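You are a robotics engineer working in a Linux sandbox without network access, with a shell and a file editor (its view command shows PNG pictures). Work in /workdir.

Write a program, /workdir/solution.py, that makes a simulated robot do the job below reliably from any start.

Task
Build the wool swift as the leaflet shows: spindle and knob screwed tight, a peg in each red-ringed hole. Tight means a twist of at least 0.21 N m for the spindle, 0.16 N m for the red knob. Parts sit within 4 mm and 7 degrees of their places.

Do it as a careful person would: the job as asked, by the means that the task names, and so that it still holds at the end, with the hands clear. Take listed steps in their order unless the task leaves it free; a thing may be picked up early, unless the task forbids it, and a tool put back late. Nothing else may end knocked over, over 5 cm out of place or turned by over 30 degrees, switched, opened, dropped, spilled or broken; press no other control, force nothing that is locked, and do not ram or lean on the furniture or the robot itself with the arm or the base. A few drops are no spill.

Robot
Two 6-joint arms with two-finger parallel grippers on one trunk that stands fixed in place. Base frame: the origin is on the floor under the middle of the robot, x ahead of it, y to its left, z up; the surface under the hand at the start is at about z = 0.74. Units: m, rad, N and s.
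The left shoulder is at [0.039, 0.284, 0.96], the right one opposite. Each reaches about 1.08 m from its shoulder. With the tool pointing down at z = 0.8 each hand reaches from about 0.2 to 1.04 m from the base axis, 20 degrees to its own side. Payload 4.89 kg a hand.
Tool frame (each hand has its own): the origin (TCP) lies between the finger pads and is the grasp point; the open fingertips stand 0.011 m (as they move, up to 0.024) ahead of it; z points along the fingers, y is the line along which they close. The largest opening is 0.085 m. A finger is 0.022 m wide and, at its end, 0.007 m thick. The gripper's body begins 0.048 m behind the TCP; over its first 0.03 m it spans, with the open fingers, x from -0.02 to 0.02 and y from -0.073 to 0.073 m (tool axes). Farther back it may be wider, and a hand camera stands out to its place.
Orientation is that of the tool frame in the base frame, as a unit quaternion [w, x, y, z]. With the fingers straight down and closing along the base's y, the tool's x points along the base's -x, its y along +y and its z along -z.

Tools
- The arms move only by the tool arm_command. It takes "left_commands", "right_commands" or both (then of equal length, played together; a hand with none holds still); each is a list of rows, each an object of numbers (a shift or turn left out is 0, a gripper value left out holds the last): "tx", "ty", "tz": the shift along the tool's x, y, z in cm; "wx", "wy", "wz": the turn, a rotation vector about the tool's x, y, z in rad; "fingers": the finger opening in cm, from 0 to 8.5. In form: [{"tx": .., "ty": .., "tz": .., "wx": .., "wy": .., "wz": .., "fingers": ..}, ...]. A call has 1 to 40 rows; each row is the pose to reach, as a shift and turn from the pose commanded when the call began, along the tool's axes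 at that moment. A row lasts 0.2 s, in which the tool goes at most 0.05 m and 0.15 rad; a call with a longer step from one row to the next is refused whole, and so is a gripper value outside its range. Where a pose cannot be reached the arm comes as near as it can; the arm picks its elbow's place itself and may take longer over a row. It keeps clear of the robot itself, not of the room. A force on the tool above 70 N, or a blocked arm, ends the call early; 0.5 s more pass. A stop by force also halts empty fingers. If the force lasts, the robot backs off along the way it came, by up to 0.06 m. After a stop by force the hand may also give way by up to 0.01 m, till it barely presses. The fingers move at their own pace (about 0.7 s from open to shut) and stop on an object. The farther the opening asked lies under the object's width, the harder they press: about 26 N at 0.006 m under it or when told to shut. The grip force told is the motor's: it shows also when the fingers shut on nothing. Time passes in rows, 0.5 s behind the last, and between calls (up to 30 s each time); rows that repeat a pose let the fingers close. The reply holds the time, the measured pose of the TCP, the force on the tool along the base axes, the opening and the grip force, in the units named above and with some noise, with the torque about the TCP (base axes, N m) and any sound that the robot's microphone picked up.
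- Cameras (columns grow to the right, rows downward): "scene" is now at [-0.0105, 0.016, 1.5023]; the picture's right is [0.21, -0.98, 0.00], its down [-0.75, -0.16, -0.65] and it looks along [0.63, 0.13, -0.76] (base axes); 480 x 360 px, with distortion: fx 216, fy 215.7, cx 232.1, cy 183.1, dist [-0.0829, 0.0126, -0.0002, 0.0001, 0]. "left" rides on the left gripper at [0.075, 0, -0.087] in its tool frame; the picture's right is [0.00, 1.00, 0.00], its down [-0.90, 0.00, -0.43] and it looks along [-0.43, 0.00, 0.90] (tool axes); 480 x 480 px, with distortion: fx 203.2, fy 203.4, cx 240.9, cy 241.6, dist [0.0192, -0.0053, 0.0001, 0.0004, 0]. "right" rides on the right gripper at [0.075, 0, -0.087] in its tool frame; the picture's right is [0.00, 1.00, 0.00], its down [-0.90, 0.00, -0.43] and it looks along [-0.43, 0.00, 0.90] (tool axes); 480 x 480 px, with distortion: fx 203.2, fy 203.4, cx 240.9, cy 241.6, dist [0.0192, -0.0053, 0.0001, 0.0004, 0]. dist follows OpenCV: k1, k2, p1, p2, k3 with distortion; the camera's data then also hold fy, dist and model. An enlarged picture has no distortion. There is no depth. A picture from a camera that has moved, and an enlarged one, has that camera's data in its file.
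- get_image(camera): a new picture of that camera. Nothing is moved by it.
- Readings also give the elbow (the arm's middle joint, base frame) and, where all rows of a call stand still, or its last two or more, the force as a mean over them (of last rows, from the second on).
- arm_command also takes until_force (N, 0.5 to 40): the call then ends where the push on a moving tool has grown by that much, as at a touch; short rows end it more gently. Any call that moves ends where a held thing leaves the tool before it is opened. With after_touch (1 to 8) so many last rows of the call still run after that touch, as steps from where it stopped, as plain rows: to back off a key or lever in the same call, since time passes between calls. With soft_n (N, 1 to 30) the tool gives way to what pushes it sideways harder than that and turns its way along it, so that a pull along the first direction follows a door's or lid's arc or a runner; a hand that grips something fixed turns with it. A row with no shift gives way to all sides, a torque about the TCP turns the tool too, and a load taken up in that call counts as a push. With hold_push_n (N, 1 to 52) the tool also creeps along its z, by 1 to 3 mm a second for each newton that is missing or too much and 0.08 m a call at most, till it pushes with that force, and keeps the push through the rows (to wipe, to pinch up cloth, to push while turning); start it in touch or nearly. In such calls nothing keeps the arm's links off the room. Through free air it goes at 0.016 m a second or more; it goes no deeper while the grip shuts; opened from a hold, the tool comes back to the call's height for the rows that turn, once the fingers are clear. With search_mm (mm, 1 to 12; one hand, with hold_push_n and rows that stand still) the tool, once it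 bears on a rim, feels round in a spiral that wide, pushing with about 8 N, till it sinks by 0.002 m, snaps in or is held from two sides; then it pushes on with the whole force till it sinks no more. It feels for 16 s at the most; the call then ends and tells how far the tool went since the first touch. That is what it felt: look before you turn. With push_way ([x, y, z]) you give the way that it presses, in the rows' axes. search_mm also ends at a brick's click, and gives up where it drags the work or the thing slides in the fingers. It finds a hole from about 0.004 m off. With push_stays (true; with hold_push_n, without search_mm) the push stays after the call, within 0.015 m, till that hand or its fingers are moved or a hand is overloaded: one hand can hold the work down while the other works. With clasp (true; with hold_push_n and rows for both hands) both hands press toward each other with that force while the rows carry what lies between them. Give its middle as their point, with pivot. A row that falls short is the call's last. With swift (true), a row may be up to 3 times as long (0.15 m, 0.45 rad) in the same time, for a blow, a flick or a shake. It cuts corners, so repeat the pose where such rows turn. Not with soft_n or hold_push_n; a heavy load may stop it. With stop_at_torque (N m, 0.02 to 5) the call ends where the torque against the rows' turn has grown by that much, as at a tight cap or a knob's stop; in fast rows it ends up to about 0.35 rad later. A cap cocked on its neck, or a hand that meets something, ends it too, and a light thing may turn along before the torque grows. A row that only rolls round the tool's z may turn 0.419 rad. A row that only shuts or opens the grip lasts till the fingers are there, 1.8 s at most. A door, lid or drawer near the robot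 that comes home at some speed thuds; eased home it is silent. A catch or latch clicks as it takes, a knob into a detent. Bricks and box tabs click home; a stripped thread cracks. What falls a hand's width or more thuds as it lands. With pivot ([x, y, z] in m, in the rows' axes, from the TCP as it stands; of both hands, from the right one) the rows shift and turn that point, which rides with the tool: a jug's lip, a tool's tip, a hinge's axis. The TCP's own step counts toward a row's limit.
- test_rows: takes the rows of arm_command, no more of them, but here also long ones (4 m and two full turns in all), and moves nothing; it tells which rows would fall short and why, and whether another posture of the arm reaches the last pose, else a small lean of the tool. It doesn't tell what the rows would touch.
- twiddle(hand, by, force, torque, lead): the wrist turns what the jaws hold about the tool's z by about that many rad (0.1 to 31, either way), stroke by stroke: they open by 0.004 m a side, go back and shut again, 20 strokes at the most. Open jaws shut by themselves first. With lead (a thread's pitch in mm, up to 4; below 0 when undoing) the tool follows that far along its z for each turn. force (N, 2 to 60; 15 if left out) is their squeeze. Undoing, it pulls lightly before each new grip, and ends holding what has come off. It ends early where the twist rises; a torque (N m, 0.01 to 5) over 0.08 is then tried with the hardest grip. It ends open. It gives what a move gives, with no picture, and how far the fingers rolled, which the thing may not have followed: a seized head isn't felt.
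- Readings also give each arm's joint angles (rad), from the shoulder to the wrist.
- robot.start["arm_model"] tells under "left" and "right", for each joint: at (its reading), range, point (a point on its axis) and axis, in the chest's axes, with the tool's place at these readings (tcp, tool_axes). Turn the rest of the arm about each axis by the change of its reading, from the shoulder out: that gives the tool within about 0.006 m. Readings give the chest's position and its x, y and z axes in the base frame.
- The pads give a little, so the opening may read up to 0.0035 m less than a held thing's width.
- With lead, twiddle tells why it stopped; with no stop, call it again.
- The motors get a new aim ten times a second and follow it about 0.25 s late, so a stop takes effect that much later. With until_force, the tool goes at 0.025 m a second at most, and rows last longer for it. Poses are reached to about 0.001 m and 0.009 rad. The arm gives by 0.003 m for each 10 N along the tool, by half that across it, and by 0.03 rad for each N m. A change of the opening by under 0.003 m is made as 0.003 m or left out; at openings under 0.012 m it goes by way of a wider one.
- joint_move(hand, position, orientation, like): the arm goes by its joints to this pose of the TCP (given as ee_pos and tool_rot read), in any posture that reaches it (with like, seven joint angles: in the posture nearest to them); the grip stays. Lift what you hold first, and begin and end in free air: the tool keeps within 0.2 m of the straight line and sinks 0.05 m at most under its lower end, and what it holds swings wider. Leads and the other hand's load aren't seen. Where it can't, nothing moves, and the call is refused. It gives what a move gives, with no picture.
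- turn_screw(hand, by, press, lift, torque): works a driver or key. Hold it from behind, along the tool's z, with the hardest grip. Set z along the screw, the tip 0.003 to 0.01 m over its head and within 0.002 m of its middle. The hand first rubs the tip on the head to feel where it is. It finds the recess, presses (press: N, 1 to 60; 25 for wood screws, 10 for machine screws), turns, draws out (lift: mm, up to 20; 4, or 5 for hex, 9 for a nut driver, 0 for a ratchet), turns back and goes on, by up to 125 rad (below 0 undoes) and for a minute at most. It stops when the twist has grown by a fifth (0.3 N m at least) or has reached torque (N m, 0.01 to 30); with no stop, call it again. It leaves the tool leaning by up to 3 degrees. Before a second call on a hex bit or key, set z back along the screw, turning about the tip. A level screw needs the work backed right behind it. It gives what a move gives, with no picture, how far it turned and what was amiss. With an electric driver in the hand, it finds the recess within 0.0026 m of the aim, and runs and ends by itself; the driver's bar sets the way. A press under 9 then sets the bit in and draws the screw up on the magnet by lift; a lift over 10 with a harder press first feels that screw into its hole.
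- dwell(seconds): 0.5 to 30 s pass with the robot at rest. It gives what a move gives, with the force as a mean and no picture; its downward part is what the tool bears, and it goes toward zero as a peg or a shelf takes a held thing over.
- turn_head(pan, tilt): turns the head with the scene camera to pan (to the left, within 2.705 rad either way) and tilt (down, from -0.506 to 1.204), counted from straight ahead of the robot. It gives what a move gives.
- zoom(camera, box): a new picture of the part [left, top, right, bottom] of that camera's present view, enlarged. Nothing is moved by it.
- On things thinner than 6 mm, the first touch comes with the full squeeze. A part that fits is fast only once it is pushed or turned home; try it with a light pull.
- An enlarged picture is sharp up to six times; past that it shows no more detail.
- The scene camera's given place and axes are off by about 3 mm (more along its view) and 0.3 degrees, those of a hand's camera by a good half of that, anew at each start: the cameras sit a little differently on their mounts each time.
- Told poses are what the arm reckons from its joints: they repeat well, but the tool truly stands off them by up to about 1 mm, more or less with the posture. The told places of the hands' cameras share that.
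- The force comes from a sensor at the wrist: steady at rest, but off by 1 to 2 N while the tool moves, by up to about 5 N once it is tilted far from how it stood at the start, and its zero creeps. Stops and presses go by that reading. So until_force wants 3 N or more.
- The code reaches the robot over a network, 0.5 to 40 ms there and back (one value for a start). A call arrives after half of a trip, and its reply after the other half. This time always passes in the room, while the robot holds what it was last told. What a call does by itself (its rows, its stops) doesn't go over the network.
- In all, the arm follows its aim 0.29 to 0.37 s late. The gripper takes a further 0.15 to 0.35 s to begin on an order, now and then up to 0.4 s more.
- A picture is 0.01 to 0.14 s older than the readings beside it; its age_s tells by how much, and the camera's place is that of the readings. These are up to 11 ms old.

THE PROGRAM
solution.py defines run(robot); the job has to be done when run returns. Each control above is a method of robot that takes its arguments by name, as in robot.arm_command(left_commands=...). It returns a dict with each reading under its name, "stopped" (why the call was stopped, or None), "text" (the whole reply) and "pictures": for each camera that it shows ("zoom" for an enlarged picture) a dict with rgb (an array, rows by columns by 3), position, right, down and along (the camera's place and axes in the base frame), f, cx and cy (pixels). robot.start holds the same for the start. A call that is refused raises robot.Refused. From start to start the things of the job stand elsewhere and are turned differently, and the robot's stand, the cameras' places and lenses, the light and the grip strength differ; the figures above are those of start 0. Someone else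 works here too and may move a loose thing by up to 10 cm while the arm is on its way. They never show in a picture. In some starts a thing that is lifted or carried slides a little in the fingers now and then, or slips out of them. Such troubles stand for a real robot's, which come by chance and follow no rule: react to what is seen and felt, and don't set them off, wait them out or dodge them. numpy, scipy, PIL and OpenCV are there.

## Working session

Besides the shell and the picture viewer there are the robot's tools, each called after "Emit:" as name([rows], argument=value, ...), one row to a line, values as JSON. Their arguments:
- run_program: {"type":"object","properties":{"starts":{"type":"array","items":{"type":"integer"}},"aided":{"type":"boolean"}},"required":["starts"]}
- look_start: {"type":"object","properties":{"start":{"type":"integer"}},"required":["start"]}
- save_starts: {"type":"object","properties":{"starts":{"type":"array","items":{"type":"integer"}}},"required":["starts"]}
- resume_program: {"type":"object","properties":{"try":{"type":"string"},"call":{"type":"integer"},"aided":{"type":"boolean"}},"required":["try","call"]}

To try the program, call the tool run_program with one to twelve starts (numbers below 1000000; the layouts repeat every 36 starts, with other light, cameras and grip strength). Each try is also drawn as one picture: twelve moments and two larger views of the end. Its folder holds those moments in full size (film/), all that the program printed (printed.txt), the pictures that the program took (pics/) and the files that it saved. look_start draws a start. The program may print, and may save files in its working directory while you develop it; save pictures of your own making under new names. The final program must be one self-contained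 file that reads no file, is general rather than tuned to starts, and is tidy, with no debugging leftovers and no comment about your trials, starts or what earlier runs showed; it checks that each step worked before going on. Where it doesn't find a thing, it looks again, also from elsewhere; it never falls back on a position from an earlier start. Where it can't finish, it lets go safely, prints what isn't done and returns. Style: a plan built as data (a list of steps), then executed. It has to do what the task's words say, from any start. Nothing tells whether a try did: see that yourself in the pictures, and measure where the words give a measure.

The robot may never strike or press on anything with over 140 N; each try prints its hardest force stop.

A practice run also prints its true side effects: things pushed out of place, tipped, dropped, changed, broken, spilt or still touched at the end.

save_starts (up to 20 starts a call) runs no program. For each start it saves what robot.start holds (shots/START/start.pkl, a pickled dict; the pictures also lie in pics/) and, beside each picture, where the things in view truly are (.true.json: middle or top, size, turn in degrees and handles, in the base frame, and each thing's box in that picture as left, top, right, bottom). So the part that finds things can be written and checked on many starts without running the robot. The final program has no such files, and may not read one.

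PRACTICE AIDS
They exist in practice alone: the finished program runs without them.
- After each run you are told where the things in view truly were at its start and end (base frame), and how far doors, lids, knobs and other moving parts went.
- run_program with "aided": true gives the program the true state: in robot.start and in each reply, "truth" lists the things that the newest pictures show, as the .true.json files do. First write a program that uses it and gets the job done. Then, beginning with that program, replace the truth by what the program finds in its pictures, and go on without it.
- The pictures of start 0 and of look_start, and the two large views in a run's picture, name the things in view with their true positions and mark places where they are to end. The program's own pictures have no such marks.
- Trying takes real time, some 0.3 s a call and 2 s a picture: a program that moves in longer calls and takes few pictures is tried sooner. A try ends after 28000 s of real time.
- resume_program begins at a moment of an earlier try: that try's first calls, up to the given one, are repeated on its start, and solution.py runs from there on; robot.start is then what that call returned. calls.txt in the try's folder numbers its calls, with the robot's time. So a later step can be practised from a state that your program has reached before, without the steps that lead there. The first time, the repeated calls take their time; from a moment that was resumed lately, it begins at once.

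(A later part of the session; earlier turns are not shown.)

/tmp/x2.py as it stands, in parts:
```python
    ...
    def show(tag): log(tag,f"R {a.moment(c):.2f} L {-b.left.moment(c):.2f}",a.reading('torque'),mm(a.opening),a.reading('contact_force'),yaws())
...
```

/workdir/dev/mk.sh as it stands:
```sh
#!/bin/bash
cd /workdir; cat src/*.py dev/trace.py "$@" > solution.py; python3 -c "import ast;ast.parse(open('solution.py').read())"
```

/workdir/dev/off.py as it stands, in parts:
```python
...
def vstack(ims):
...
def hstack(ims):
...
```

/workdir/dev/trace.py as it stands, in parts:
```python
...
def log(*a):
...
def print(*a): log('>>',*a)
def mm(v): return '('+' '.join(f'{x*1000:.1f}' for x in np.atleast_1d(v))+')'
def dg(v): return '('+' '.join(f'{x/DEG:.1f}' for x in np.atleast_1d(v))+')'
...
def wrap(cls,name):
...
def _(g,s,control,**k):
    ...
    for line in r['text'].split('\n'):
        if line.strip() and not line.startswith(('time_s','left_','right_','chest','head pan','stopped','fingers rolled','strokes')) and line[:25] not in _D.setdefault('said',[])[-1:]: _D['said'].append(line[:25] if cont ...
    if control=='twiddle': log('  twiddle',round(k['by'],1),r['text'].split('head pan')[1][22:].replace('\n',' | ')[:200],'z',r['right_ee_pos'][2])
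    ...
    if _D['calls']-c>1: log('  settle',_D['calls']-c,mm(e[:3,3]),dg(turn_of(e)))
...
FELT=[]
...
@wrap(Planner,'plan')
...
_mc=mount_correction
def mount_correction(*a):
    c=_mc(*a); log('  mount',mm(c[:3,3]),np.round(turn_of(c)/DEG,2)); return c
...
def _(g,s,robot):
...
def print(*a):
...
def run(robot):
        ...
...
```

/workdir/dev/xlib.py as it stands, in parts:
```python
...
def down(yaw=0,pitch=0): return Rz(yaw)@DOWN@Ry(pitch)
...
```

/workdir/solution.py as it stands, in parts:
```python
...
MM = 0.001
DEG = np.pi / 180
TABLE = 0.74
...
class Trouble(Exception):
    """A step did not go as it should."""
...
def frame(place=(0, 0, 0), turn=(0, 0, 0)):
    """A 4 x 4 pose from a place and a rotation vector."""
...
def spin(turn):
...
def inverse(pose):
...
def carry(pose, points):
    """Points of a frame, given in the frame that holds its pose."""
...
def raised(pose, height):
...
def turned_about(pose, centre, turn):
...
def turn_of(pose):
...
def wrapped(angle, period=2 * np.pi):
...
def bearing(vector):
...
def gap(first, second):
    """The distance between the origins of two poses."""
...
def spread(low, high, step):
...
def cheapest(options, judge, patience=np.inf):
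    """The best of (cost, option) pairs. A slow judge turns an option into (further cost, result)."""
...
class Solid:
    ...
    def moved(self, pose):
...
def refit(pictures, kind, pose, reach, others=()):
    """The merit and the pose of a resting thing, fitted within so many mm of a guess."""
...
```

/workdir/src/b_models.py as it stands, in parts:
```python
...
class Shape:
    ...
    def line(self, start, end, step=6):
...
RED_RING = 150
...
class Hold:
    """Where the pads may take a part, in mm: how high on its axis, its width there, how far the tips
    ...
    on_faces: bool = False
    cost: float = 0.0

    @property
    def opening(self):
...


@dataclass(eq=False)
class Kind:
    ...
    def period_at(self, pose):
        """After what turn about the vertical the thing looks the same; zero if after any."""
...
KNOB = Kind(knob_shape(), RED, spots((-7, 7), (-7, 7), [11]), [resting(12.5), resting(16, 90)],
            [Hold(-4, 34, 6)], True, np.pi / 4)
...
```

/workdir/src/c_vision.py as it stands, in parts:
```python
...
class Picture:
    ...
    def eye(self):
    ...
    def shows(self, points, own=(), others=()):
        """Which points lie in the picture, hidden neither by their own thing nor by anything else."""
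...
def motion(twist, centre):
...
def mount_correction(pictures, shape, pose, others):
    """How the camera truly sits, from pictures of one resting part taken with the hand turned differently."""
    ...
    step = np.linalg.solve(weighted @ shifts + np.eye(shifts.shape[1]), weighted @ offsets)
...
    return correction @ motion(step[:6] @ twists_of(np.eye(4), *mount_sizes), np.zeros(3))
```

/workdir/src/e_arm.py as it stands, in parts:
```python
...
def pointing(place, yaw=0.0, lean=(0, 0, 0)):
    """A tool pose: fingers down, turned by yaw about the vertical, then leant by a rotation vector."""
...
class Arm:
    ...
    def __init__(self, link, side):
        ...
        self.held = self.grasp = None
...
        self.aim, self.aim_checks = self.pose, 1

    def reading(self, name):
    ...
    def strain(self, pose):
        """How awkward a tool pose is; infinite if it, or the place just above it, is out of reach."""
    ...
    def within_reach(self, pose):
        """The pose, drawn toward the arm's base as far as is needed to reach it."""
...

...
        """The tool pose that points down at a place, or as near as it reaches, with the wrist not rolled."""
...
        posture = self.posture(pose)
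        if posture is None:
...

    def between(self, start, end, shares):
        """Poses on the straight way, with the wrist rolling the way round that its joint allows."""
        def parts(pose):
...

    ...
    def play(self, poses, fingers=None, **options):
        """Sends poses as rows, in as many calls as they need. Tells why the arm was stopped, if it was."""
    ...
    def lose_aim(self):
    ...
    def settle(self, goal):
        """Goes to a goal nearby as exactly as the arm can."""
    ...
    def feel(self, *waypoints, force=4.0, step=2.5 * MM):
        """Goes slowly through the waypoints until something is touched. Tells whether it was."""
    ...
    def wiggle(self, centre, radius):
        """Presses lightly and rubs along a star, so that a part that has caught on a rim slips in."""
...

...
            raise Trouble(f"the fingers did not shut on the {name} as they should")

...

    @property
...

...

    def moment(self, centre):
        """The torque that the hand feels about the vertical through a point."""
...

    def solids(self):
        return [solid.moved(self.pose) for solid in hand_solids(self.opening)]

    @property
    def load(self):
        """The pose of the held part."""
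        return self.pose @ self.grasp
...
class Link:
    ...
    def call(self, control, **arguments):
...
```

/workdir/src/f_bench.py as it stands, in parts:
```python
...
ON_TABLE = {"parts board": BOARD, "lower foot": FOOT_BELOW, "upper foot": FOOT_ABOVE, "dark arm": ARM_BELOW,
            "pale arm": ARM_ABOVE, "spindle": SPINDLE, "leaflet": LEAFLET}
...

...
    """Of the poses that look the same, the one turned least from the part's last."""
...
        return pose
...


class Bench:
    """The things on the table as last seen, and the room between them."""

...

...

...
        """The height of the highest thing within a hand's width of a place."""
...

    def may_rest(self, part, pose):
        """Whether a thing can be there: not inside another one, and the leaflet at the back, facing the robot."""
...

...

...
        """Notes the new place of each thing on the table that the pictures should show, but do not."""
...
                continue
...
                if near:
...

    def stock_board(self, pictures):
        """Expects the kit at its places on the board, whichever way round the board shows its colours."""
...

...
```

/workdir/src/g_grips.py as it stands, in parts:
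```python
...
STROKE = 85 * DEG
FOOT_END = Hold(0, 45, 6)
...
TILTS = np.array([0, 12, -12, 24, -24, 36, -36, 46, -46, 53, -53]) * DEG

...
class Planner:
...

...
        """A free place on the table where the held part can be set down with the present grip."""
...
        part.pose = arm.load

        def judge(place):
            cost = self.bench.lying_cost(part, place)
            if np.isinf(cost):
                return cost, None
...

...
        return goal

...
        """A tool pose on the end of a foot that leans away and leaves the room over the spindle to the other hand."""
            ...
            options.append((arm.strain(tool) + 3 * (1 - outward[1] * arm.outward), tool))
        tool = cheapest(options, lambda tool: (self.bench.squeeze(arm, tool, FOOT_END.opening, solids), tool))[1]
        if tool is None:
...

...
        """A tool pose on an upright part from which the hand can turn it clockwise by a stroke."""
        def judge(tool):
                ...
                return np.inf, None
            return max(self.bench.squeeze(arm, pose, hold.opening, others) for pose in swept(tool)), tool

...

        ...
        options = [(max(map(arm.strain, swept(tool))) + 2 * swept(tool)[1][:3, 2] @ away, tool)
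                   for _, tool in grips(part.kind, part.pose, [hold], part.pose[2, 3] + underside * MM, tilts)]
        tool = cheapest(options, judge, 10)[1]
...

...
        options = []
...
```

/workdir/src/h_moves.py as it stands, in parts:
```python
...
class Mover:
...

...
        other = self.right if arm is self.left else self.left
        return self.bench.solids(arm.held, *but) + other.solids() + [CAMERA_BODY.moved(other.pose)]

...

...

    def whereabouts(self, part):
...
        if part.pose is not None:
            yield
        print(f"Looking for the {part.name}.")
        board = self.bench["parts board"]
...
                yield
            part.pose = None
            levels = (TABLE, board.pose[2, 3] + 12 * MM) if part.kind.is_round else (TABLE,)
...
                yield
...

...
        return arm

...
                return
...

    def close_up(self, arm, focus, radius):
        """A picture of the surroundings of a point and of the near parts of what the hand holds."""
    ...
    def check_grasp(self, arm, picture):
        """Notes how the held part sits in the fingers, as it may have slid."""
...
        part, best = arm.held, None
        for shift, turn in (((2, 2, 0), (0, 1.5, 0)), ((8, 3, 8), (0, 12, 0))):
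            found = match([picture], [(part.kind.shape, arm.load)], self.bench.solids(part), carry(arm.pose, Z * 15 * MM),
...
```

```bash
cd /workdir && cat > src/i_builder.py <<'E'


# ---------------------------------------------------------------- handling the parts

@dataclass
class Seat:
    """Where a part belongs, in mm and degrees: on which part and where in its frame, how far it sinks
    from the first touch, how far it is then screwed down, and which further parts show the place."""
    on: str
    place: tuple
    yaw: float = 0.0
    depth: float = 0.0
    thread: float = 0.0
    marks: tuple = ()


@dataclass
class Screwing:
    """How a part is screwed down: where it is held to spin it and to tighten it, how high its underside
    is on its axis in mm, and the twist in N m that makes it tight."""
    spin_hold: Hold
    tight_hold: Hold
    underside: float
    twist: float


LEAD = 1.25
TWIST_MARGIN = 0.17


class Handler(Mover):
    """Picks parts up, puts them in place and turns them."""

    def __init__(self, robot):
        super().__init__(robot)
        self.planner = Planner(self.bench, self.arms)

    def take(self, part, goals, lean=np.inf):
        """Finds a part and picks it up. Tells the move that the grip was chosen for."""
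        for _ in self.whereabouts(part):
            move = self.planner.plan(part, goals(), lean)
            self.travel(move.arm, raised(move.tool, 0.05), move.opening)
            seen_at = part.pose
            if not self.sees(move.arm, part):
                continue
            if gap(part.pose, seen_at) > 1 * MM or part.kind.period_at(part.pose) > 1:
                move = self.planner.plan(part, goals(), lean)
                self.travel(move.arm, raised(move.tool, 0.03), move.opening)
            if self.grip(part, move):
                return move
        raise Trouble(f"the {part.name} was not found")

    def grip(self, part, move):
        """Comes down on a part, shuts the fingers and lifts it. Tells whether it was still there."""
        arm, planned = move.arm, inverse(move.tool) @ part.pose
        blocked = arm.feel(move.tool, step=4 * MM) and gap(arm.pose, move.tool) > 3 * MM
        if blocked or not self.sees(arm, part, 4):
            arm.move(raised(move.tool, 0.05))
            return False
        arm.shut_on(move.width, part.name)
        offset = (inverse(arm.pose) @ part.pose - planned)[:3, 3]
        arm.held, arm.grasp = part, frame(offset * (1, 0, 1)) @ planned
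        arm.move(raised(arm.aim, 0.035), step=0.008)
        arm.check_load()
        return True

    def fetch(self, part, goals, lean=np.inf):
        """Picks a part up with a grip that suits its goal, setting it down and taking it anew if need be."""
        for _ in range(3):
            move = self.take(part, goals, lean)
            if move.is_last:
                return move
            self.lay(move.arm, move.goal)
        raise Trouble(f"no good grip on the {part.name} was found")

    def lay(self, arm, goal):
        """Sets the held part down on the table."""
        self.travel(arm, raised(goal, 0.03) @ inverse(arm.grasp))
        self.check_grasp(arm, self.close_up(arm, goal[:3, 3], 0.07))
        arm.feel(raised(goal, 0.012) @ inverse(arm.grasp), raised(goal, -0.008) @ inverse(arm.grasp))
        arm.check_load()
        if arm.load[2, 3] - goal[2, 3] > 5 * MM:
            raise Trouble(f"something is in the way of the {arm.held.name}")
        arm.held.pose = raised(arm.load, goal[2, 3] - arm.load[2, 3])
        self.let_go(arm)

    def let_go(self, arm):
        """Opens the fingers and rises until they are clear of the part and of the spindle."""
        arm.release()
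        if arm is self.holder:
            self.holder = None
        arm.move(arm.within_reach(raised(arm.aim, max(self.bench.top_near(arm.pose) + 0.05 - arm.pose[2, 3], 0.03))),
                 step=0.015)

    def seat_pose(self, seat, height=0.0):
        """The pose of a part in its seat, or so many mm above it."""
        return self.bench[seat.on].pose @ frame(np.array(seat.place) * MM + Z * height * MM, Z * seat.yaw * DEG)

    def find_seat(self, arm, seat):
        """Looks at a seat, and notes exactly where it is. Tells the picture."""
        marks = [self.bench[name] for name in (seat.on, *seat.marks)]
        centre = marks[0].pose[:3, 3]
        picture = self.close_up(arm, np.r_[self.seat_pose(seat)[:2, 3], centre[2]], 0.065)
        if arm.held:
            self.check_grasp(arm, picture)
        if not any(self.track(picture, marks, centre, *span) for span in ((4, 2), (4, 20), (12, 12))):
            raise Trouble(f"the {seat.on} is not where it was")
        return picture

    def insert(self, arm, seat, turn):
        """Lowers the held part into its seat, rubbing it round and looking again where it catches."""
        def tool(height):
            return self.seat_pose(seat, seat.thread + height) @ turn @ inverse(arm.grasp)

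        self.travel(arm, tool(seat.depth + 14))
        for _ in range(3):
            self.find_seat(arm, seat)
            if gap(arm.pose, tool(seat.depth + 14)) > 6 * MM:
                self.travel(arm, tool(seat.depth + 14))
                self.find_seat(arm, seat)
            arm.settle(tool(seat.depth + 5))
            caught_at, radii = np.inf, []
            while True:
                arm.feel(tool(-3), step=2 * MM)
                arm.check_load()
                height = (arm.pose[2, 3] - tool(0)[2, 3]) / MM
                if height < min(2.5, seat.depth / 2):
                    return
                if height < caught_at - 1.5:
                    caught_at, radii = height, [1.2 * MM, 2.2 * MM]
                if not radii:
                    break
                arm.wiggle(tool(height), radii.pop(0))
            arm.move(tool(seat.depth + 14), step=0.005)
        raise Trouble(f"the {arm.held.name} does not go in")

    def sits(self, arm, part, seat):
        """Looks whether a part is in its seat, and counts it as built if so."""
        picture = self.find_seat(arm, seat)
        goal = part.pose = self.seat_pose(seat, seat.thread)
        if self.track(picture, [part], goal[:3, 3], 4) and gap(part.pose, goal) < 2.5 * MM:
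            part.pose, part.built = goal, True
        else:
            part.lose(goal)
        return part.built

    def clasp(self, arm, tool, hold, name):
        """Comes down on a part that stays where it is, and shuts the fingers."""
        arm.settle(raised(tool, 0.03))
        if arm.feel(tool, step=3 * MM) and gap(arm.pose, tool) > 3 * MM:
            raise Trouble(f"the {arm.side} hand met something on its way to the {name}")
        arm.rest_moment = arm.moment(self.bench["lower foot"].pose[:3, 3])
        arm.shut_on(hold.width * MM, name)

    def steady(self):
        """The left hand takes the end of a foot, so that the swift cannot turn along."""
        arm, feet = self.left, [self.bench["lower foot"], self.bench["upper foot"]]
        self.travel(arm, raised(self.planner.steadying(arm, feet), 0.05), FOOT_END.opening)
        if not self.track(self.close_up(arm, feet[0].pose[:3, 3], 0.11), feet, feet[0].pose[:3, 3]):
            raise Trouble("the feet are not where they were")
        tool = self.planner.steadying(arm, feet)
        self.travel(arm, raised(tool, 0.035))
        self.holder = arm
        self.clasp(arm, tool, FOOT_END, "foot")

    def clasp_to_turn(self, part, seat, hold, underside, tilts):
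        """The right hand takes a screwed part."""
        arm, planned_at = self.right, part.pose[:3, 3]
        tool = self.planner.turning(arm, part, hold, underside, tilts, self.obstacles(arm, part))
        self.travel(arm, raised(tool, self.bench.top_near(part.pose) + 0.04 - tool[2, 3]), hold.opening)
        self.find_seat(arm, seat)
        self.clasp(arm, frame(part.pose[:3, 3] - planned_at) @ tool, hold, part.name)

    def spin_down(self, part, seat):
        """Spins a part in the right hand's fingers with a light grip, until the twist rises or it should be down.
        Tells whether it is about down."""
        seated = self.seat_pose(seat)[2, 3]
        turns = max((part.pose[2, 3] - seated) / (LEAD * MM) + 0.5, 1.5)
        while turns > 0.05:
            reply = self.link.call("twiddle", hand="right", by=min(turns * 2 * np.pi, 30.0), force=15, lead=LEAD)
            self.right.lose_aim()
            rolled = reply["fingers rolled"] / (2 * np.pi)
            turns -= rolled
            part.pose = raised(part.pose, -min(rolled * LEAD * MM, part.pose[2, 3] - seated))
            if reply["stopped"] or rolled < 0.02:
                break
        return part.pose[2, 3] - seated < 1.5 * MM

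    def tighten(self, part, twist):
        """Turns the gripped part in small steps until it resists with well over the twist, or the stroke ends.
        Tells whether it took the twist."""
        arm, centre = self.right, part.pose[:3, 3]
        start, felt, taken = arm.aim, 0.0, 0.0
        for angle in spread(0, STROKE, 3 * DEG)[1:]:
            arm.play([turned_about(start, centre, -Z * angle)])
            before, felt = felt, arm.moment(centre) - arm.rest_moment
            taken = max(taken, min(before, felt))
            if taken > twist + TWIST_MARGIN:
                break
        return taken > twist + TWIST_MARGIN / 3

    def recover(self):
        """Frees both hands after a trouble, setting down what they hold, and looks where the swift now stands."""
        for arm in (self.right, self.left):
            if arm.held and not arm.is_loaded:
                arm.held.lose(arm.load)
                arm.held = None
            if not arm.held:
                self.let_go(arm)
        for arm in self.arms:
            if arm.held:
                part = arm.held
                rise = self.bench.top_near(arm.load, part) + 0.015 - carry(arm.load, part.kind.shape.skin)[:, 2].min()
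                arm.move(raised(arm.aim, max(rise, 0.01)), step=0.006)
                self.lay(arm, self.planner.aside(arm))
        if self.bench["lower foot"].built:
            self.find_swift()


class Builder(Handler):
    """The skills that the plan's steps call."""

    def survey(self):
        pictures = []
        for views in SURVEYS:
            pictures += self.overview(views)
            missing = self.bench.read_survey(pictures)
            if not missing:
                return
        raise Trouble(f"not found: {', '.join(missing)}")

    def found(self, name):
        """Lays the first part at a site with room for the whole swift."""
        part = self.bench[name]
        site = self.bench.choose_site(self.left, self.right)
        move = self.fetch(part, lambda: alike(part.kind, site))
        self.lay(move.arm, move.goal)
        if not self.sees(move.arm, part):
            raise Trouble(f"the {name} does not lie where it was put")
        part.built = True

    def calibrate(self, name):
        """Finds how each hand's camera sits, from views of one part with the wrist rolled differently."""
        part = self.bench[name]
        for arm in sorted(self.arms, key=lambda each: gap(each.pose, part.pose)):
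            above = arm.overhead(part.pose[:3, 3] + Z * 0.085)
            pictures = []
            for roll in (-135, -45, 45, 135):
                self.travel(arm, above @ spin(Z * roll * DEG), fingers=85 * MM)
                pictures.append(self.close_up(arm, part.pose[:3, 3], 0.11))
            arm.correction = mount_correction(pictures, part.kind.shape, part.pose, self.bench.solids(part))
        if not self.sees(arm, part):
            raise Trouble(f"the {name} is not where it was")

    def fit(self, name, seat):
        """Puts a part in its seat, and checks that it stays there."""
        part = self.bench[name]
        if part.pose is None and gap(part.lost_at, self.seat_pose(seat)) < 0.12:
            if self.sits(self.hover(self.seat_pose(seat)), part, seat):
                return
        move = self.fetch(part, lambda: alike(part.kind, self.seat_pose(seat, seat.thread)))
        self.insert(move.arm, seat, inverse(self.seat_pose(seat, seat.thread)) @ move.goal)
        self.let_go(move.arm)
        part.lose(part.pose)
        if not self.sits(move.arm, part, seat):
            raise Trouble(f"the {name} does not sit in its place")

    def screw(self, name, seat, how):
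        """Screws a part down and tightens it, while the other hand holds the feet."""
        part, is_tight = self.bench[name], False
        self.steady()
        for _ in range(4):
            self.clasp_to_turn(part, seat, how.spin_hold, how.underside, TILTS[:1])
            is_down = self.spin_down(part, seat)
            self.let_go(self.right)
            if is_down:
                tilts = TILTS[:1] if how.tight_hold is how.spin_hold else TILTS[:5]
                self.clasp_to_turn(part, seat, how.tight_hold, how.underside, tilts)
                is_tight = self.tighten(part, how.twist)
                self.let_go(self.right)
            if is_tight:
                part.pose = self.seat_pose(seat)
                return self.let_go(self.holder)
        raise Trouble(f"the {name} does not get tight")

    def align(self, name, seat):
        """Turns the swift's arms back to their angle over the feet, if they have spun."""
        bar = self.bench[name]
        on_arms = Seat(name, (0, 0, 0), marks=("pale arm",))
        for _ in range(3):
            arm = self.hover(bar.pose)
            self.find_seat(arm, on_arms)
            error = wrapped(bearing(self.seat_pose(seat)[:3, 0]) - bearing(bar.pose[:3, 0]), np.pi)
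            if abs(error) < 3 * DEG:
                return
            arm, tool = self.planner.swinging(bar, error)
            self.travel(arm, raised(tool, 0.035), ARM_SIDE.opening)
            self.clasp(arm, tool, ARM_SIDE, name)
            arm.play([turned_about(tool, bar.pose[:3, 3], Z * angle) for angle in spread(0, error, 1.5 * DEG)] )
            self.bench.shift(bar, turned_about(np.eye(4), bar.pose[:3, 3], Z * error))
            self.let_go(arm)
        raise Trouble("the arms do not stay at their angle")

    def withdraw(self):
        for arm in self.arms:
            self.park(arm)
E
sed -i 's/1.5 \* DEG)\] )/1.5 * DEG)])/' src/i_builder.py
cat > src/j_plan.py <<'E'


# ---------------------------------------------------------------- the plan

BASE = ("upper foot", "spindle")
CROSS = ("dark arm", "spindle")
SPINDLE_SEAT = Seat("upper foot", (0, 0, 20), 0, 13.5, 7.5, ("lower foot",))
ARM_SEAT = Seat("lower foot", (0, 0, 67), 45, 40, 0, BASE)
KNOB_SEAT = Seat("pale arm", (0, 0, 32), 0, 3.7, 7.7, CROSS)
KNOB_RIM = KNOB.holds[0]
PLAN = [
    ("find the parts", Builder.survey),
    ("lay the lower foot, notch up", Builder.found, "lower foot"),
    ("check the cameras", Builder.calibrate, "lower foot"),
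    ("lay the upper foot across it", Builder.fit, "upper foot", Seat("lower foot", (0, 0, 0), 90, 13)),
    ("stand the spindle in the feet", Builder.fit, "spindle", SPINDLE_SEAT),
    ("screw the spindle tight", Builder.screw, "spindle", SPINDLE_SEAT, Screwing(Hold(30, 8, 12), Hold(1.5, 32, 12), -6, 0.21)),
    ("slide on the wooden spacer", Builder.fit, "spacer", Seat("lower foot", (0, 0, 38), 0, 71, 0, BASE)),
    ("slide on the bearing ring", Builder.fit, "bearing ring", Seat("lower foot", (0, 0, 53.5), 0, 49, 0, BASE)),
    ("slide on the dark arm, notch up", Builder.fit, "dark arm", ARM_SEAT),
    ("lay the pale arm across it", Builder.fit, "pale arm", Seat("dark arm", (0, 0, 0), 90, 31, 0, ("spindle",))),
    ("slide on the brass collar", Builder.fit, "collar", Seat("pale arm", (0, 0, 13.5), 0, 22, 0, CROSS)),
    ("set the red knob on the spindle", Builder.fit, "knob", KNOB_SEAT),
    ("screw the knob tight", Builder.screw, "knob", KNOB_SEAT, Screwing(KNOB_RIM, KNOB_RIM, -12.5, 0.16)),
    ("set the arms between the feet", Builder.align, "dark arm", ARM_SEAT),
    ("put in the first peg", Builder.fit, "peg 1", Seat("dark arm", (RED_RING, 0, 9), 0, 15)),
    ("put in the second peg", Builder.fit, "peg 2", Seat("dark arm", (-RED_RING, 0, 9), 0, 15)),
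    ("put in the third peg", Builder.fit, "peg 3", Seat("pale arm", (RED_RING, 0, 9), 0, 15)),
    ("put in the fourth peg", Builder.fit, "peg 4", Seat("pale arm", (-RED_RING, 0, 9), 0, 15)),
    ("check the arms' angle", Builder.align, "dark arm", ARM_SEAT),
    ("move the hands clear", Builder.withdraw),
]
TRIES = 4


def succeeds(action, *arguments):
    try:
        action(*arguments)
    except Trouble as trouble:
        print(f"Trouble: {trouble}.")
        return False
    return True


def carry_out(builder, skill, arguments):
    """Tries a step several times, freeing the hands after each trouble. Tells whether it was done."""
    for _ in range(TRIES):
        if succeeds(skill, builder, *arguments):
            return True
        any(succeeds(builder.recover) for _ in range(TRIES))
    return False


def run(robot):
    builder = Builder(robot)
    for number, (words, skill, *arguments) in enumerate(PLAN):
        if not carry_out(builder, skill, arguments):
            print(f"Not done: {'; '.join(step[0] for step in PLAN[number:])}.")
            succeeds(builder.withdraw)
            return
        print(f"Done: {words}.")
E
python3 - <<'E'
def edit(p,*pairs):
    s=open(p).read()
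    for a,b in pairs:
        assert s.count(a)==1,(p,a,s.count(a)); s=s.replace(a,b)
    open(p,'w').write(s)
edit('src/b_models.py',("""    cost: float = 0.0

""","""    cost: float = 0.0

    @property
    def opening(self):
        return (self.width + 14) * MM

"""))
edit('src/e_arm.py',("""        self.width = 0.0
""","""        self.width = self.open_to = self.rest_moment = 0.0
"""),
("""    def between(self""","""    def overhead(self, place):
        \"\"\"The tool pose that points down at a place, or as near as it reaches, with the wrist not rolled.\"\"\"
        pose = self.within_reach(pointing(place, bearing(place - self.base)))
        posture = self.posture(pose)
        if posture is None:
            raise Trouble(f"the {self.side} arm does not reach far enough")
        return pose @ spin(Z * posture.roll)

    def between(self"""),
("""    def fingers(self, opening):
        self.play([self.aim], fingers=opening)
""","""    def shut_on(self, width, name):
        self.width, self.open_to = width, self.opening
        self.play([self.aim], fingers=0)
        if abs(self.opening - width) > 3.5 * MM:
            raise Trouble(f"the fingers did not shut on the {name} as they should")

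    def release(self):
        if self.opening < self.open_to - 2 * MM:
            self.play([self.aim], fingers=self.open_to)
        self.held, self.open_to = None, 0.0

    @property
    def is_loaded(self):
        return self.opening > max(self.width - 8 * MM, 3 * MM)

    def check_load(self):
        if not self.is_loaded:
            raise Trouble(f"the {self.held.name} slipped out of the fingers")
        self.held.pose = self.load
"""))
edit('src/f_bench.py',("""    def solids(self):
        return [solid.moved(self.pose) for solid in self.kind.shape.solids]
""","""    def solids(self):
        return [solid.moved(self.pose) for solid in self.kind.shape.solids]

    def lose(self, last_pose):
        self.pose, self.lost_at = None, last_pose
"""),
("""    def may_rest(self""","""    def top_near(self, pose, *but):
        \"\"\"The height of the highest thing within a hand's width of a place.\"\"\"
        points = np.vstack([carry(part.pose, part.kind.shape.skin) for part in self.parts.values()
                            if part.pose is not None and part not in but] + [np.r_[pose[:2, 3], TABLE]])
        return float(points[np.linalg.norm(points[:, :2] - pose[:2, 3], axis=-1) < 0.045, 2].max())

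    def may_rest(self"""),
("""    def stock_board(self""","""    def review(self, pictures, but):
        \"\"\"Notes the new place of each thing on the table that the pictures should show, but do not.\"\"\"
        for part in (self[name] for name in ON_TABLE if name != "leaflet"):
            is_base = part.name == "lower foot"
            if part is but or part.pose is None or (part.built and not is_base):
                continue
            spots = carry(part.pose, part.kind.spots)
            in_view = np.any([picture.shows(spots) for picture in pictures], 0).mean() > 0.6
            if in_view and refit(pictures, part.kind, part.pose, 6, self.solids(part))[0] < SIGHTED:
                near = [pose for pose in self.spot(pictures, part) if gap(pose, part.pose) < 0.15]
                if near:
                    self.shift(part, nearest_alike(part, near[0]) @ inverse(part.pose))

    def stock_board(self"""),
("""class Bench:""","""def nearest_alike(part, pose):
    \"\"\"Of the poses that look the same, the one turned least from the part's last.\"\"\"
    if part.kind.period_at(pose) != np.pi:
        return pose
    return max(pose, pose @ spin(Z * np.pi), key=lambda each: each[:3, 0] @ part.pose[:3, 0])


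class Bench:"""))
edit('src/g_grips.py',("FOOT_END = Hold(0, 45, 6)\n","FOOT_END = Hold(0, 45, 6)\nARM_SIDE = Hold(0, 36, 6)\n"),
("    def steadying(self, arm, feet, opening):","""    def aside(self, arm):
        \"\"\"A free place on the table where the held part can be set down with the present grip.\"\"\"
        part = arm.held
        part.pose = arm.load

        def judge(place):
            cost = self.bench.lying_cost(part, place)
            if np.isinf(cost):
                return cost, None
            further, goal = self.best_goal(arm, part, inverse(arm.grasp), arm.open_to, alike(part.kind, place))
            return cost + further, goal

        goal = cheapest(self.bench.free_places(part, part.pose[:3, 3], part.kind.rests), judge, 6)[1]
        if goal is None:
            raise Trouble(f"there is no room to set the {part.name} down")
        return goal

    def steadying(self, arm, feet):"""),
("self.bench.squeeze(arm, tool, opening, solids), tool))[1]","self.bench.squeeze(arm, tool, FOOT_END.opening, solids), tool))[1]"),
("def turning(self, arm, part, hold, floor, tilts, opening, others):","def turning(self, arm, part, hold, underside, tilts, others):"),
("squeeze(arm, pose, opening, others) for pose in swept","squeeze(arm, pose, hold.opening, others) for pose in swept"),
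("[hold], floor, tilts)]","[hold], part.pose[2, 3] + underside * MM, tilts)]"))
open('src/g_grips.py','a').write('''
    def swinging(self, bar, angle):
        """The arm and the tool pose on one of the swift's arms from which they can be turned by an angle."""
        options = []
        for arm, side, flip in itertools.product(self.arms, (1, -1), (1, -1)):
            tool = tool_at(carry(bar.pose, X * side * 0.088), flip * bar.pose[:3, 1], 0, ARM_SIDE, TABLE)
            options.append((arm.strain(tool) + arm.strain(turned_about(tool, bar.pose[:3, 3], Z * angle)), (arm, tool)))
        choice = cheapest(options, lambda pair: (self.bench.squeeze(*pair, ARM_SIDE.opening, self.bench.solids()), pair))[1]
        if choice is None:
            raise Trouble("there is no room to turn the arms")
        return choice
''')
s=open('src/h_moves.py').read()
a=s.index("    def whereabouts"); b=s.index("    def close_up")
s=s[:a]+'''    def searches(self, pose):
        """Sets of wide pictures: first from above a place, then of the whole table."""
        x, y = np.clip(pose[:2, 3], (0.45, -0.4), (0.82, 0.8))
        side = "left" if y > 0.1 else "right"
        return map(self.overview, (((side, x, y, 0, 5), (side, x - 0.05, y, 90 * np.sign(0.1 - y), 0)), *SURVEYS))

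    def whereabouts(self, part):
        """Sets a part's pose to one guess after another: where it was, then what the searches show."""
        if part.pose is not None:
            yield
        print(f"Looking for the {part.name}.")
        board = self.bench["parts board"]
        last, on_board = part.pose, part in self.bench.riding_on(board)
        for pictures in self.searches(part.lost_at if last is None else last):
            board_was, part.pose = board.pose, last
            self.bench.review(pictures, part)
            if on_board and gap(board.pose, board_was) > 0:
                last = part.pose
                yield
            part.pose = None
            levels = (TABLE, board.pose[2, 3] + 12 * MM) if part.kind.is_round else (TABLE,)
            for part.pose in self.bench.spot(pictures, part, levels)[:2]:
                yield
        part.lose(part.lost_at if last is None else last)

    def hover(self, pose):
        """Takes the nearer hand over a place, to look at it. Tells which."""
        arm = min(self.arms, key=lambda each: gap(each.pose, pose))
        self.travel(arm, arm.overhead(np.r_[pose[:2, 3], self.bench.top_near(pose) + 0.06]), fingers=85 * MM)
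        return arm

    def find_swift(self):
        """Makes sure of where the feet stand."""
        feet = [self.bench[name] for name in ("lower foot", "upper foot") if self.bench[name].built]
        for pictures in self.searches(feet[0].pose):
            self.bench.review(pictures, None)
            arm, centre = self.hover(feet[0].pose), feet[0].pose[:3, 3]
            if self.track(self.close_up(arm, centre, 0.13), feet, centre):
                return
        raise Trouble("the feet were not found")

'''+s[b:]
open('src/h_moves.py','w').write(s)
edit('src/h_moves.py',("""    def obstacles(self, arm):""","""    def obstacles(self, arm, *but):"""),("self.bench.solids(arm.held) + other","self.bench.solids(arm.held, *but) + other"),
("""        part, best = arm.held, None
""","""        arm.check_load()
        part, best = arm.held, None
"""),("((8, 2, 8), (0, 12, 0))","((8, 3, 8), (0, 12, 0))"))
edit('src/c_vision.py',("""    return correction @ motion(""","""    if np.average((shifts @ step - offsets) ** 2, weights=np.hstack(trusts)) > 2.5 ** 2:
        raise Trouble("the pictures for checking the camera's mount disagree")
    return correction @ motion("""))

edit('dev/trace.py',("""@wrap(Arm,'fingers')
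def _(g,s,o):
    g(s,o)
    if o==0: log('  shut',s.side[0],mm(s.opening),s.reading('grasp_force'))""","""@wrap(Arm,'shut_on')
def _(g,s,*a):
    try: g(s,*a)
    finally: log('  shut',s.side[0],mm(s.opening),s.reading('grasp_force'))
def yaws(): return ' '.join(f"{t['name']}:{t['yaw']:.0f}/{t['centre'][2]}" for t in _D['link'].state.get('truth') or [] if t['name'] in('spindle','red knob','lower foot','dark arm'))
FELT=[]
@wrap(Arm,'moment')
def _(g,s,c):
    r=g(s,c); FELT.append(r-s.rest_moment); return r
@wrap(Handler,'tighten')
def _(g,s,*a):
    FELT.clear(); y=yaws(); r=g(s,*a); log('  tighten',r,f'zero {s.right.rest_moment:.2f}',' '.join(f'{x*100:.0f}' for x in FELT),'|',y,'->',yaws()); return r
@wrap(Bench,'shift')
def _(g,s,part,moved):
    d=carry(moved,part.pose[:3,3])-part.pose[:3,3]
    if np.linalg.norm(d)>0.012: log('  MOVED',part.name,mm(d),dg(turn_of(moved)[2]))
    g(s,part,moved)"""),
("""        if 'sound' in line or 'heard' in line or 'thud' in line or 'crack' in line: log('  SOUND',line[:150])""",
"""        if line.strip() and not line.startswith(('time_s','left_','right_','chest','head pan','stopped','fingers rolled','strokes')) and line[:25] not in _D.setdefault('said',[])[-1:]: _D['said'].append(line[:25] if control in('zoom','dwell') else ''); log('  TEXT',line[:150])"""),
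("c=_mc(*a); log(","c=_mc(*a); log("),
("@wrap(Builder,'__init__')","@wrap(Handler,'__init__')"),
("""    import builtins; builtins.print(open('log.txt').read().strip().split('\\n')[-1][:200])""",
"""    import builtins; LL=open('log.txt').read().strip().split('\\n'); builtins.print(sum('>> Trouble' in l for l in LL),'troubles;',LL[-1][:160])"""))
E
dev/mk.sh; python3 -m pyflakes solution.py 2>/dev/null | head; cd dev; python3 -c "import off"; cat ../runs/028*/log.txt | tail -25 | cut -c1-100
```

```text
[265 980s]   shut r (33.5) 25.0
[265 980s] shut tool 3.4 R 0.02 L 0.14 (33.5) [0.9, 0.8, 0.4] [('dark ', -16.0), ('spind', -116.0), 
[265 980s] time_s: 980.1
left_ee_pos: [0.5837, 0.2137, 0.7661]
left_tool_rot: [0.125, 0.874, 0.359, -0.302]
left_contact_force: [-0.5, -1.5, 0.3]
left_mean force: [-0.23, -1.42, 0.71]
left_torque: [0.23, -0.14, -0.06]
left_grip_width: 0.0447
left_grasp_force: 24.8
left_joint angles: [-0.052, 0.679, 0.0, 1.702, 1.852, 1.147, -2.531]
left_elbow: [0.327, 0.4271, 1.2909]
right_ee_pos: [0.5, 0.1304, 0.8638]
right_tool_rot: [-0.001, -0.687, 0.727, 0.001]
right_contact_force: [0.9, 0.8, 0.4]
right_mean force: [0.52, 0.67, 0.5]
right_torque: [-0.11, 0.14, 0.02]
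right_grip_width: 0.0335
right_grasp_force: 25.0
right_joint angles: [0.705, 0.635, 0.0, 1.459, 2.093, 1.569, -0.81]
right_elbow: [0.248, -0.251, 1.302]
right joints allow a turn about the tool's z of: [3.84, -2.094]
chest position: [-0.0001, -0.0, 0.9599]
chest axes: [[1.0, 0.0, 0.0], [0.0, 1.0, 0.0], [0.0, 0.0, 1.0]]
head pan, tilt: [0.26, 0.798]
```

```bash
cd /workdir && ls && wc -l src/*.py dev/*.py dev/*.sh && cat dev/mk.sh dev/resume.sh && cat dev/trace.py
```

```text
dev
pics
runs
shots
solution.py
src
start0
   180 src/a_geometry.py
   244 src/b_models.py
   175 src/c_vision.py
   142 src/d_search.py
   248 src/e_arm.py
   181 src/f_bench.py
   188 src/g_grips.py
   164 src/h_moves.py
   306 src/i_builder.py
    61 src/j_plan.py
    11 dev/dbg.py
    21 dev/e1.py
    26 dev/e10.py
    23 dev/e2.py
    23 dev/e3.py
    33 dev/e4.py
    16 dev/e5.py
    30 dev/e6.py
    34 dev/e7.py
     6 dev/e8.py
    15 dev/e9.py
     9 dev/fake.py
    11 dev/lay.py
    27 dev/lay2.py
    14 dev/m1.py
     9 dev/m10.py
    20 dev/m11.py
    15 dev/m12.py
    21 dev/m13.py
    15 dev/m14.py
    21 dev/m15.py
    12 dev/m2.py
    10 dev/m3.py
     7 dev/m4.py
    13 dev/m5.py
    20 dev/m6.py
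    15 dev/m7.py
     9 dev/m8.py
    14 dev/m9.py
    15 dev/mont.py
    41 dev/off.py
     2 dev/start4.py
   115 dev/trace.py
    33 dev/vis.py
    44 dev/xlib.py
     2 dev/mk.sh
    10 dev/resume.sh
     2 dev/x.sh
  2653 total
#!/bin/bash
cd /workdir; cat src/*.py dev/trace.py "$@" > solution.py; python3 -c "import ast;ast.parse(open('solution.py').read())"
#!/bin/bash
# resume.sh RUN CALLS [extra files]
cd /workdir; f=$(ls runs/$1*/state$2.pkl); shift; shift
python3 - "$f" > /tmp/resume_state.py <<'P'
import sys,pickle,zlib,base64,numpy as np
st=pickle.load(open(sys.argv[1],'rb'))
st['start']['pictures']={k:{**v,'rgb':np.zeros_like(v['rgb'])} for k,v in st['start']['pictures'].items()}
print("import zlib,base64\nRESUME=pickle.loads(zlib.decompress(base64.b64decode(%r)))"%base64.b64encode(zlib.compress(pickle.dumps(st))))
P
dev/mk.sh /tmp/resume_state.py "$@"


# ---- development tracing
import pickle,traceback,time
np.set_printoptions(precision=4,suppress=True,linewidth=200)
LOG=open('log.txt','w'); T0=time.time(); _D={'n':0,'link':None,'calls':0,'b':None}
def log(*a):
    l=_D['link']; LOG.write(f"[{_D['calls']} {l.state['time_s'] if l else 0:.0f}s] "+' '.join(map(str,a))+'\n'); LOG.flush()
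def print(*a): log('>>',*a)
def mm(v): return '('+' '.join(f'{x*1000:.1f}' for x in np.atleast_1d(v))+')'
def dg(v): return '('+' '.join(f'{x/DEG:.1f}' for x in np.atleast_1d(v))+')'
TN={'spacer':'wooden spacer','collar':'brass collar','knob':'red knob'}
def terr(part,pose=None):
    pose=part.pose if pose is None else pose
    T=[t for t in _D['link'].state.get('truth') or [] if t['name']==TN.get(part.name,part.name.split(' ')[0] if part.kind is PEG else part.name)]
    if not T or pose is None: return ''
    c=carry(pose,Z*(0.025 if part.kind is SPINDLE else 0.0345 if part.kind is PEG else 0))
    t=min(T,key=lambda t:np.linalg.norm(c-t['centre']))
    return 'err'+mm(c-t['centre'])+(f" yaw{wrapped(bearing(pose[:3,0])-t['yaw']*DEG,np.pi)/DEG:.1f}" if not part.kind.is_round else '')+(f" tilt{t['tilt']}" if t['tilt'] else '')
def wrap(cls,name):
    def deco(f):
        g=getattr(cls,name); setattr(cls,name,lambda *a,**k:f(g,*a,**k))
    return deco
@wrap(Link,'call')
def _(g,s,control,**k):
    _D['link']=s; r=g(s,control,**k); _D['calls']+=1
    if r.get('stopped') and 'changed by as much' not in r['stopped']: log('  STOP',control,r['stopped'][:150])
    for line in r['text'].split('\n'):
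        if line.strip() and not line.startswith(('time_s','left_','right_','chest','head pan','stopped','fingers rolled','strokes')) and line[:25] not in _D.setdefault('said',[])[-1:]: _D['said'].append(line[:25] if control in('zoom','dwell') else ''); log('  TEXT',line[:150])
    if control=='twiddle': log('  twiddle',round(k['by'],1),r['text'].split('head pan')[1][22:].replace('\n',' | ')[:200],'z',r['right_ee_pos'][2])
    return r
@wrap(Arm,'zoom')
def _(g,s,box):
    p=g(s,box); _D['n']+=1; p.n=_D['n']
    pickle.dump(dict(n=len([f for f in _D.setdefault('z',[])]),told=p.told,pose=p.pose,focal=p.focal,centre=p.centre,rgb=cv2.imencode('.png',s.link.state['pictures']['zoom']['rgb'])[1],tool=s.pose,opening=s.opening,side=s.side,grasp=s.grasp,held=s.held and s.held.name,parts={n:(q.pose,q.built) for n,q in _D['b'].bench.parts.items()},truth=s.link.state.get('truth')),open(f'p{p.n:03d}.pkl','wb')); return p
_match=match; LAST=[]
def match(pictures,bodies,others,centre,wide,fine):
    f=_match(pictures,bodies,others,centre,wide,fine); LAST.append((f,bodies,others,centre)); return f
def overlay(picture,tag):
    if not hasattr(picture,'ov'):
        picture.ov=np.ascontiguousarray(cv2.resize((np.clip(picture.rgb,0,1)*255).astype(np.uint8),None,fx=1.5,fy=1.5,interpolation=cv2.INTER_CUBIC)[:,:,::-1]); picture.fn=f"ov{picture.n:03d}.jpg"; picture.ty=0
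    f,bodies,others,centre=max(LAST,key=lambda e:e[0].support)
    v=EdgeProfiles(picture,[(s,f.motion@p) for s,p in bodies],others,MM)
    if len(v.points):
        off,tr=v.nearest(0.3*MM)
        for px,t in zip(v.pixels,tr): cv2.circle(picture.ov,tuple(np.rint(((px+0.5)*1.5-0.5)*8).astype(int).tolist()),10,(0,255,0) if t>0.25 else (0,0,255),-1,cv2.LINE_AA,3)
    picture.ty+=18; cv2.putText(picture.ov,f'{tag} {f.support:.2f}',(4,picture.ty+10),0,0.55,(255,0,255),2); cv2.imwrite(picture.fn,picture.ov,[1,85]); return picture.fn[:-4]
@wrap(Mover,'track')
def _(g,s,picture,parts,centre,*a,**k):
    LAST.clear(); r=g(s,picture,parts,centre,*a,**k); f=LAST[-1][0]
    log('  track',overlay(picture,parts[0].name),parts[0].name,'OK' if r else 'NO',f'{f.support:.2f}/{f.strokes}',mm(carry(f.motion,centre)-centre),dg(turn_of(f.motion)[2]),terr(parts[0]),'' if r else f'colour {looks_right([picture],parts[0].kind,f.motion@parts[0].pose,s.bench.solids(*parts)):.2f}'); return r
@wrap(Mover,'check_grasp')
def _(g,s,arm,picture):
    LAST.clear(); before=arm.grasp
    try: g(s,arm,picture)
    finally: log('  grasp',overlay(picture,'held'),arm.held.name,*[f'{e[0].support:.2f}/{e[0].strokes}' for e in LAST],mm((arm.grasp-before)[:3,3]),dg(turn_of(arm.grasp@inverse(before))),terr(arm.held,arm.load))
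@wrap(Arm,'feel')
def _(g,s,*w,**k):
    r=g(s,*w,**k); log('  feel',s.side[0],k.get('force',4),'hit' if r else 'free',mm((s.pose-w[-1])[:3,3]),'F',s.reading('contact_force')); return r
@wrap(Arm,'wiggle')
def _(g,s,c,r):
    g(s,c,r); log('  wiggle',mm(r),mm((s.pose-c)[:3,3]),'F',s.reading('contact_force'))
@wrap(Arm,'settle')
def _(g,s,goal):
    c=_D['calls']; g(s,goal); e=inverse(goal)@s.pose
    if _D['calls']-c>1: log('  settle',_D['calls']-c,mm(e[:3,3]),dg(turn_of(e)))
@wrap(Arm,'shut_on')
def _(g,s,*a):
    try: g(s,*a)
    finally: log('  shut',s.side[0],mm(s.opening),s.reading('grasp_force'))
def yaws(): return ' '.join(f"{t['name']}:{t['yaw']:.0f}/{t['centre'][2]}" for t in _D['link'].state.get('truth') or [] if t['name'] in('spindle','red knob','lower foot','dark arm'))
FELT=[]
@wrap(Arm,'moment')
def _(g,s,c):
    r=g(s,c); FELT.append(r-s.rest_moment); return r
@wrap(Handler,'tighten')
def _(g,s,*a):
    FELT.clear(); y=yaws(); r=g(s,*a); log('  tighten',r,f'zero {s.right.rest_moment:.2f}',' '.join(f'{x*100:.0f}' for x in FELT),'|',y,'->',yaws()); return r
@wrap(Bench,'shift')
def _(g,s,part,moved):
    d=carry(moved,part.pose[:3,3])-part.pose[:3,3]
    if np.linalg.norm(d)>0.012: log('  MOVED',part.name,mm(d),dg(turn_of(moved)[2]))
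    g(s,part,moved)
@wrap(Planner,'plan')
def _(g,s,part,*a):
    m=g(s,part,*a); log('  plan',part.name,f"{m.arm.side[0]} w{m.width*1000:.0f}/{m.opening*1000:.0f} lean{angle_between(m.tool[:3,2],-Z)/DEG:.0f} yaw{bearing(-m.tool[:3,0])/DEG:.0f}",np.round(part.pose[:3,3],3),'' if m.is_last else f'VIA {np.round(m.goal[:2,3],2)}'); return m
_mc=mount_correction
def mount_correction(*a):
    c=_mc(*a); log('  mount',mm(c[:3,3]),np.round(turn_of(c)/DEG,2)); return c
@wrap(Handler,'__init__')
def _(g,s,robot):
    R=globals().get('RESUME')
    if R:
        now=dict(robot.start); first=R['start']
        class Old: start=first
        g(s,Old); s.link.robot=robot; s.link.state.update(now); [x.lose_aim() for x in s.arms]; _D['calls']=R['calls']; s.bench.front=R['front']; _D['start']=first
        for n,(p,built) in R['parts'].items(): s.bench[n].pose,s.bench[n].built=p,built
        for x,c in zip(s.arms,R['corr']): x.correction=c
        del PLAN[:[f'Done: {p[0]}.' for p in PLAN].index(R['words'])+1]
    else:
        g(s,robot); st={k:v for k,v in robot.start.items() if k!='truth'}
        st['pictures']={k:{**{kk:vv for kk,vv in v.items() if kk!='truth'},'rgb':np.zeros_like(v['rgb'])} for k,v in st['pictures'].items() if k!='scene'}; _D['start']=st
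    _D['b']=s
    if globals().get('UNTIL'): del PLAN[[UNTIL in p[0] for p in PLAN].index(True)+1:]
_print=print
def print(*a):
    _print(*a,f'(wall {time.time()-T0:.0f} cpu {time.process_time():.0f})' if str(a[0]).startswith('Done') else ''); b=_D['b']
    if b and str(a[0]).startswith('Done'):
        pickle.dump(dict(parts={n:(p.pose,p.built) for n,p in b.bench.parts.items()},front=b.bench.front,corr=[x.correction for x in b.arms],start=_D['start'],calls=_D['calls'],words=a[0]),open(f"state{_D['calls']}.pkl",'wb'))
_run=run
def run(robot):
    try: _run(robot)
    except Exception:
        log('CRASH','\n'.join(l for l in traceback.format_exc().split('\n') if 'lambda' not in l and '^^' not in l and 'File' not in l)[-700:])
    import builtins; LL=open('log.txt').read().strip().split('\n'); builtins.print(sum('>> Trouble' in l for l in LL),'troubles;',LL[-1][:160])
```

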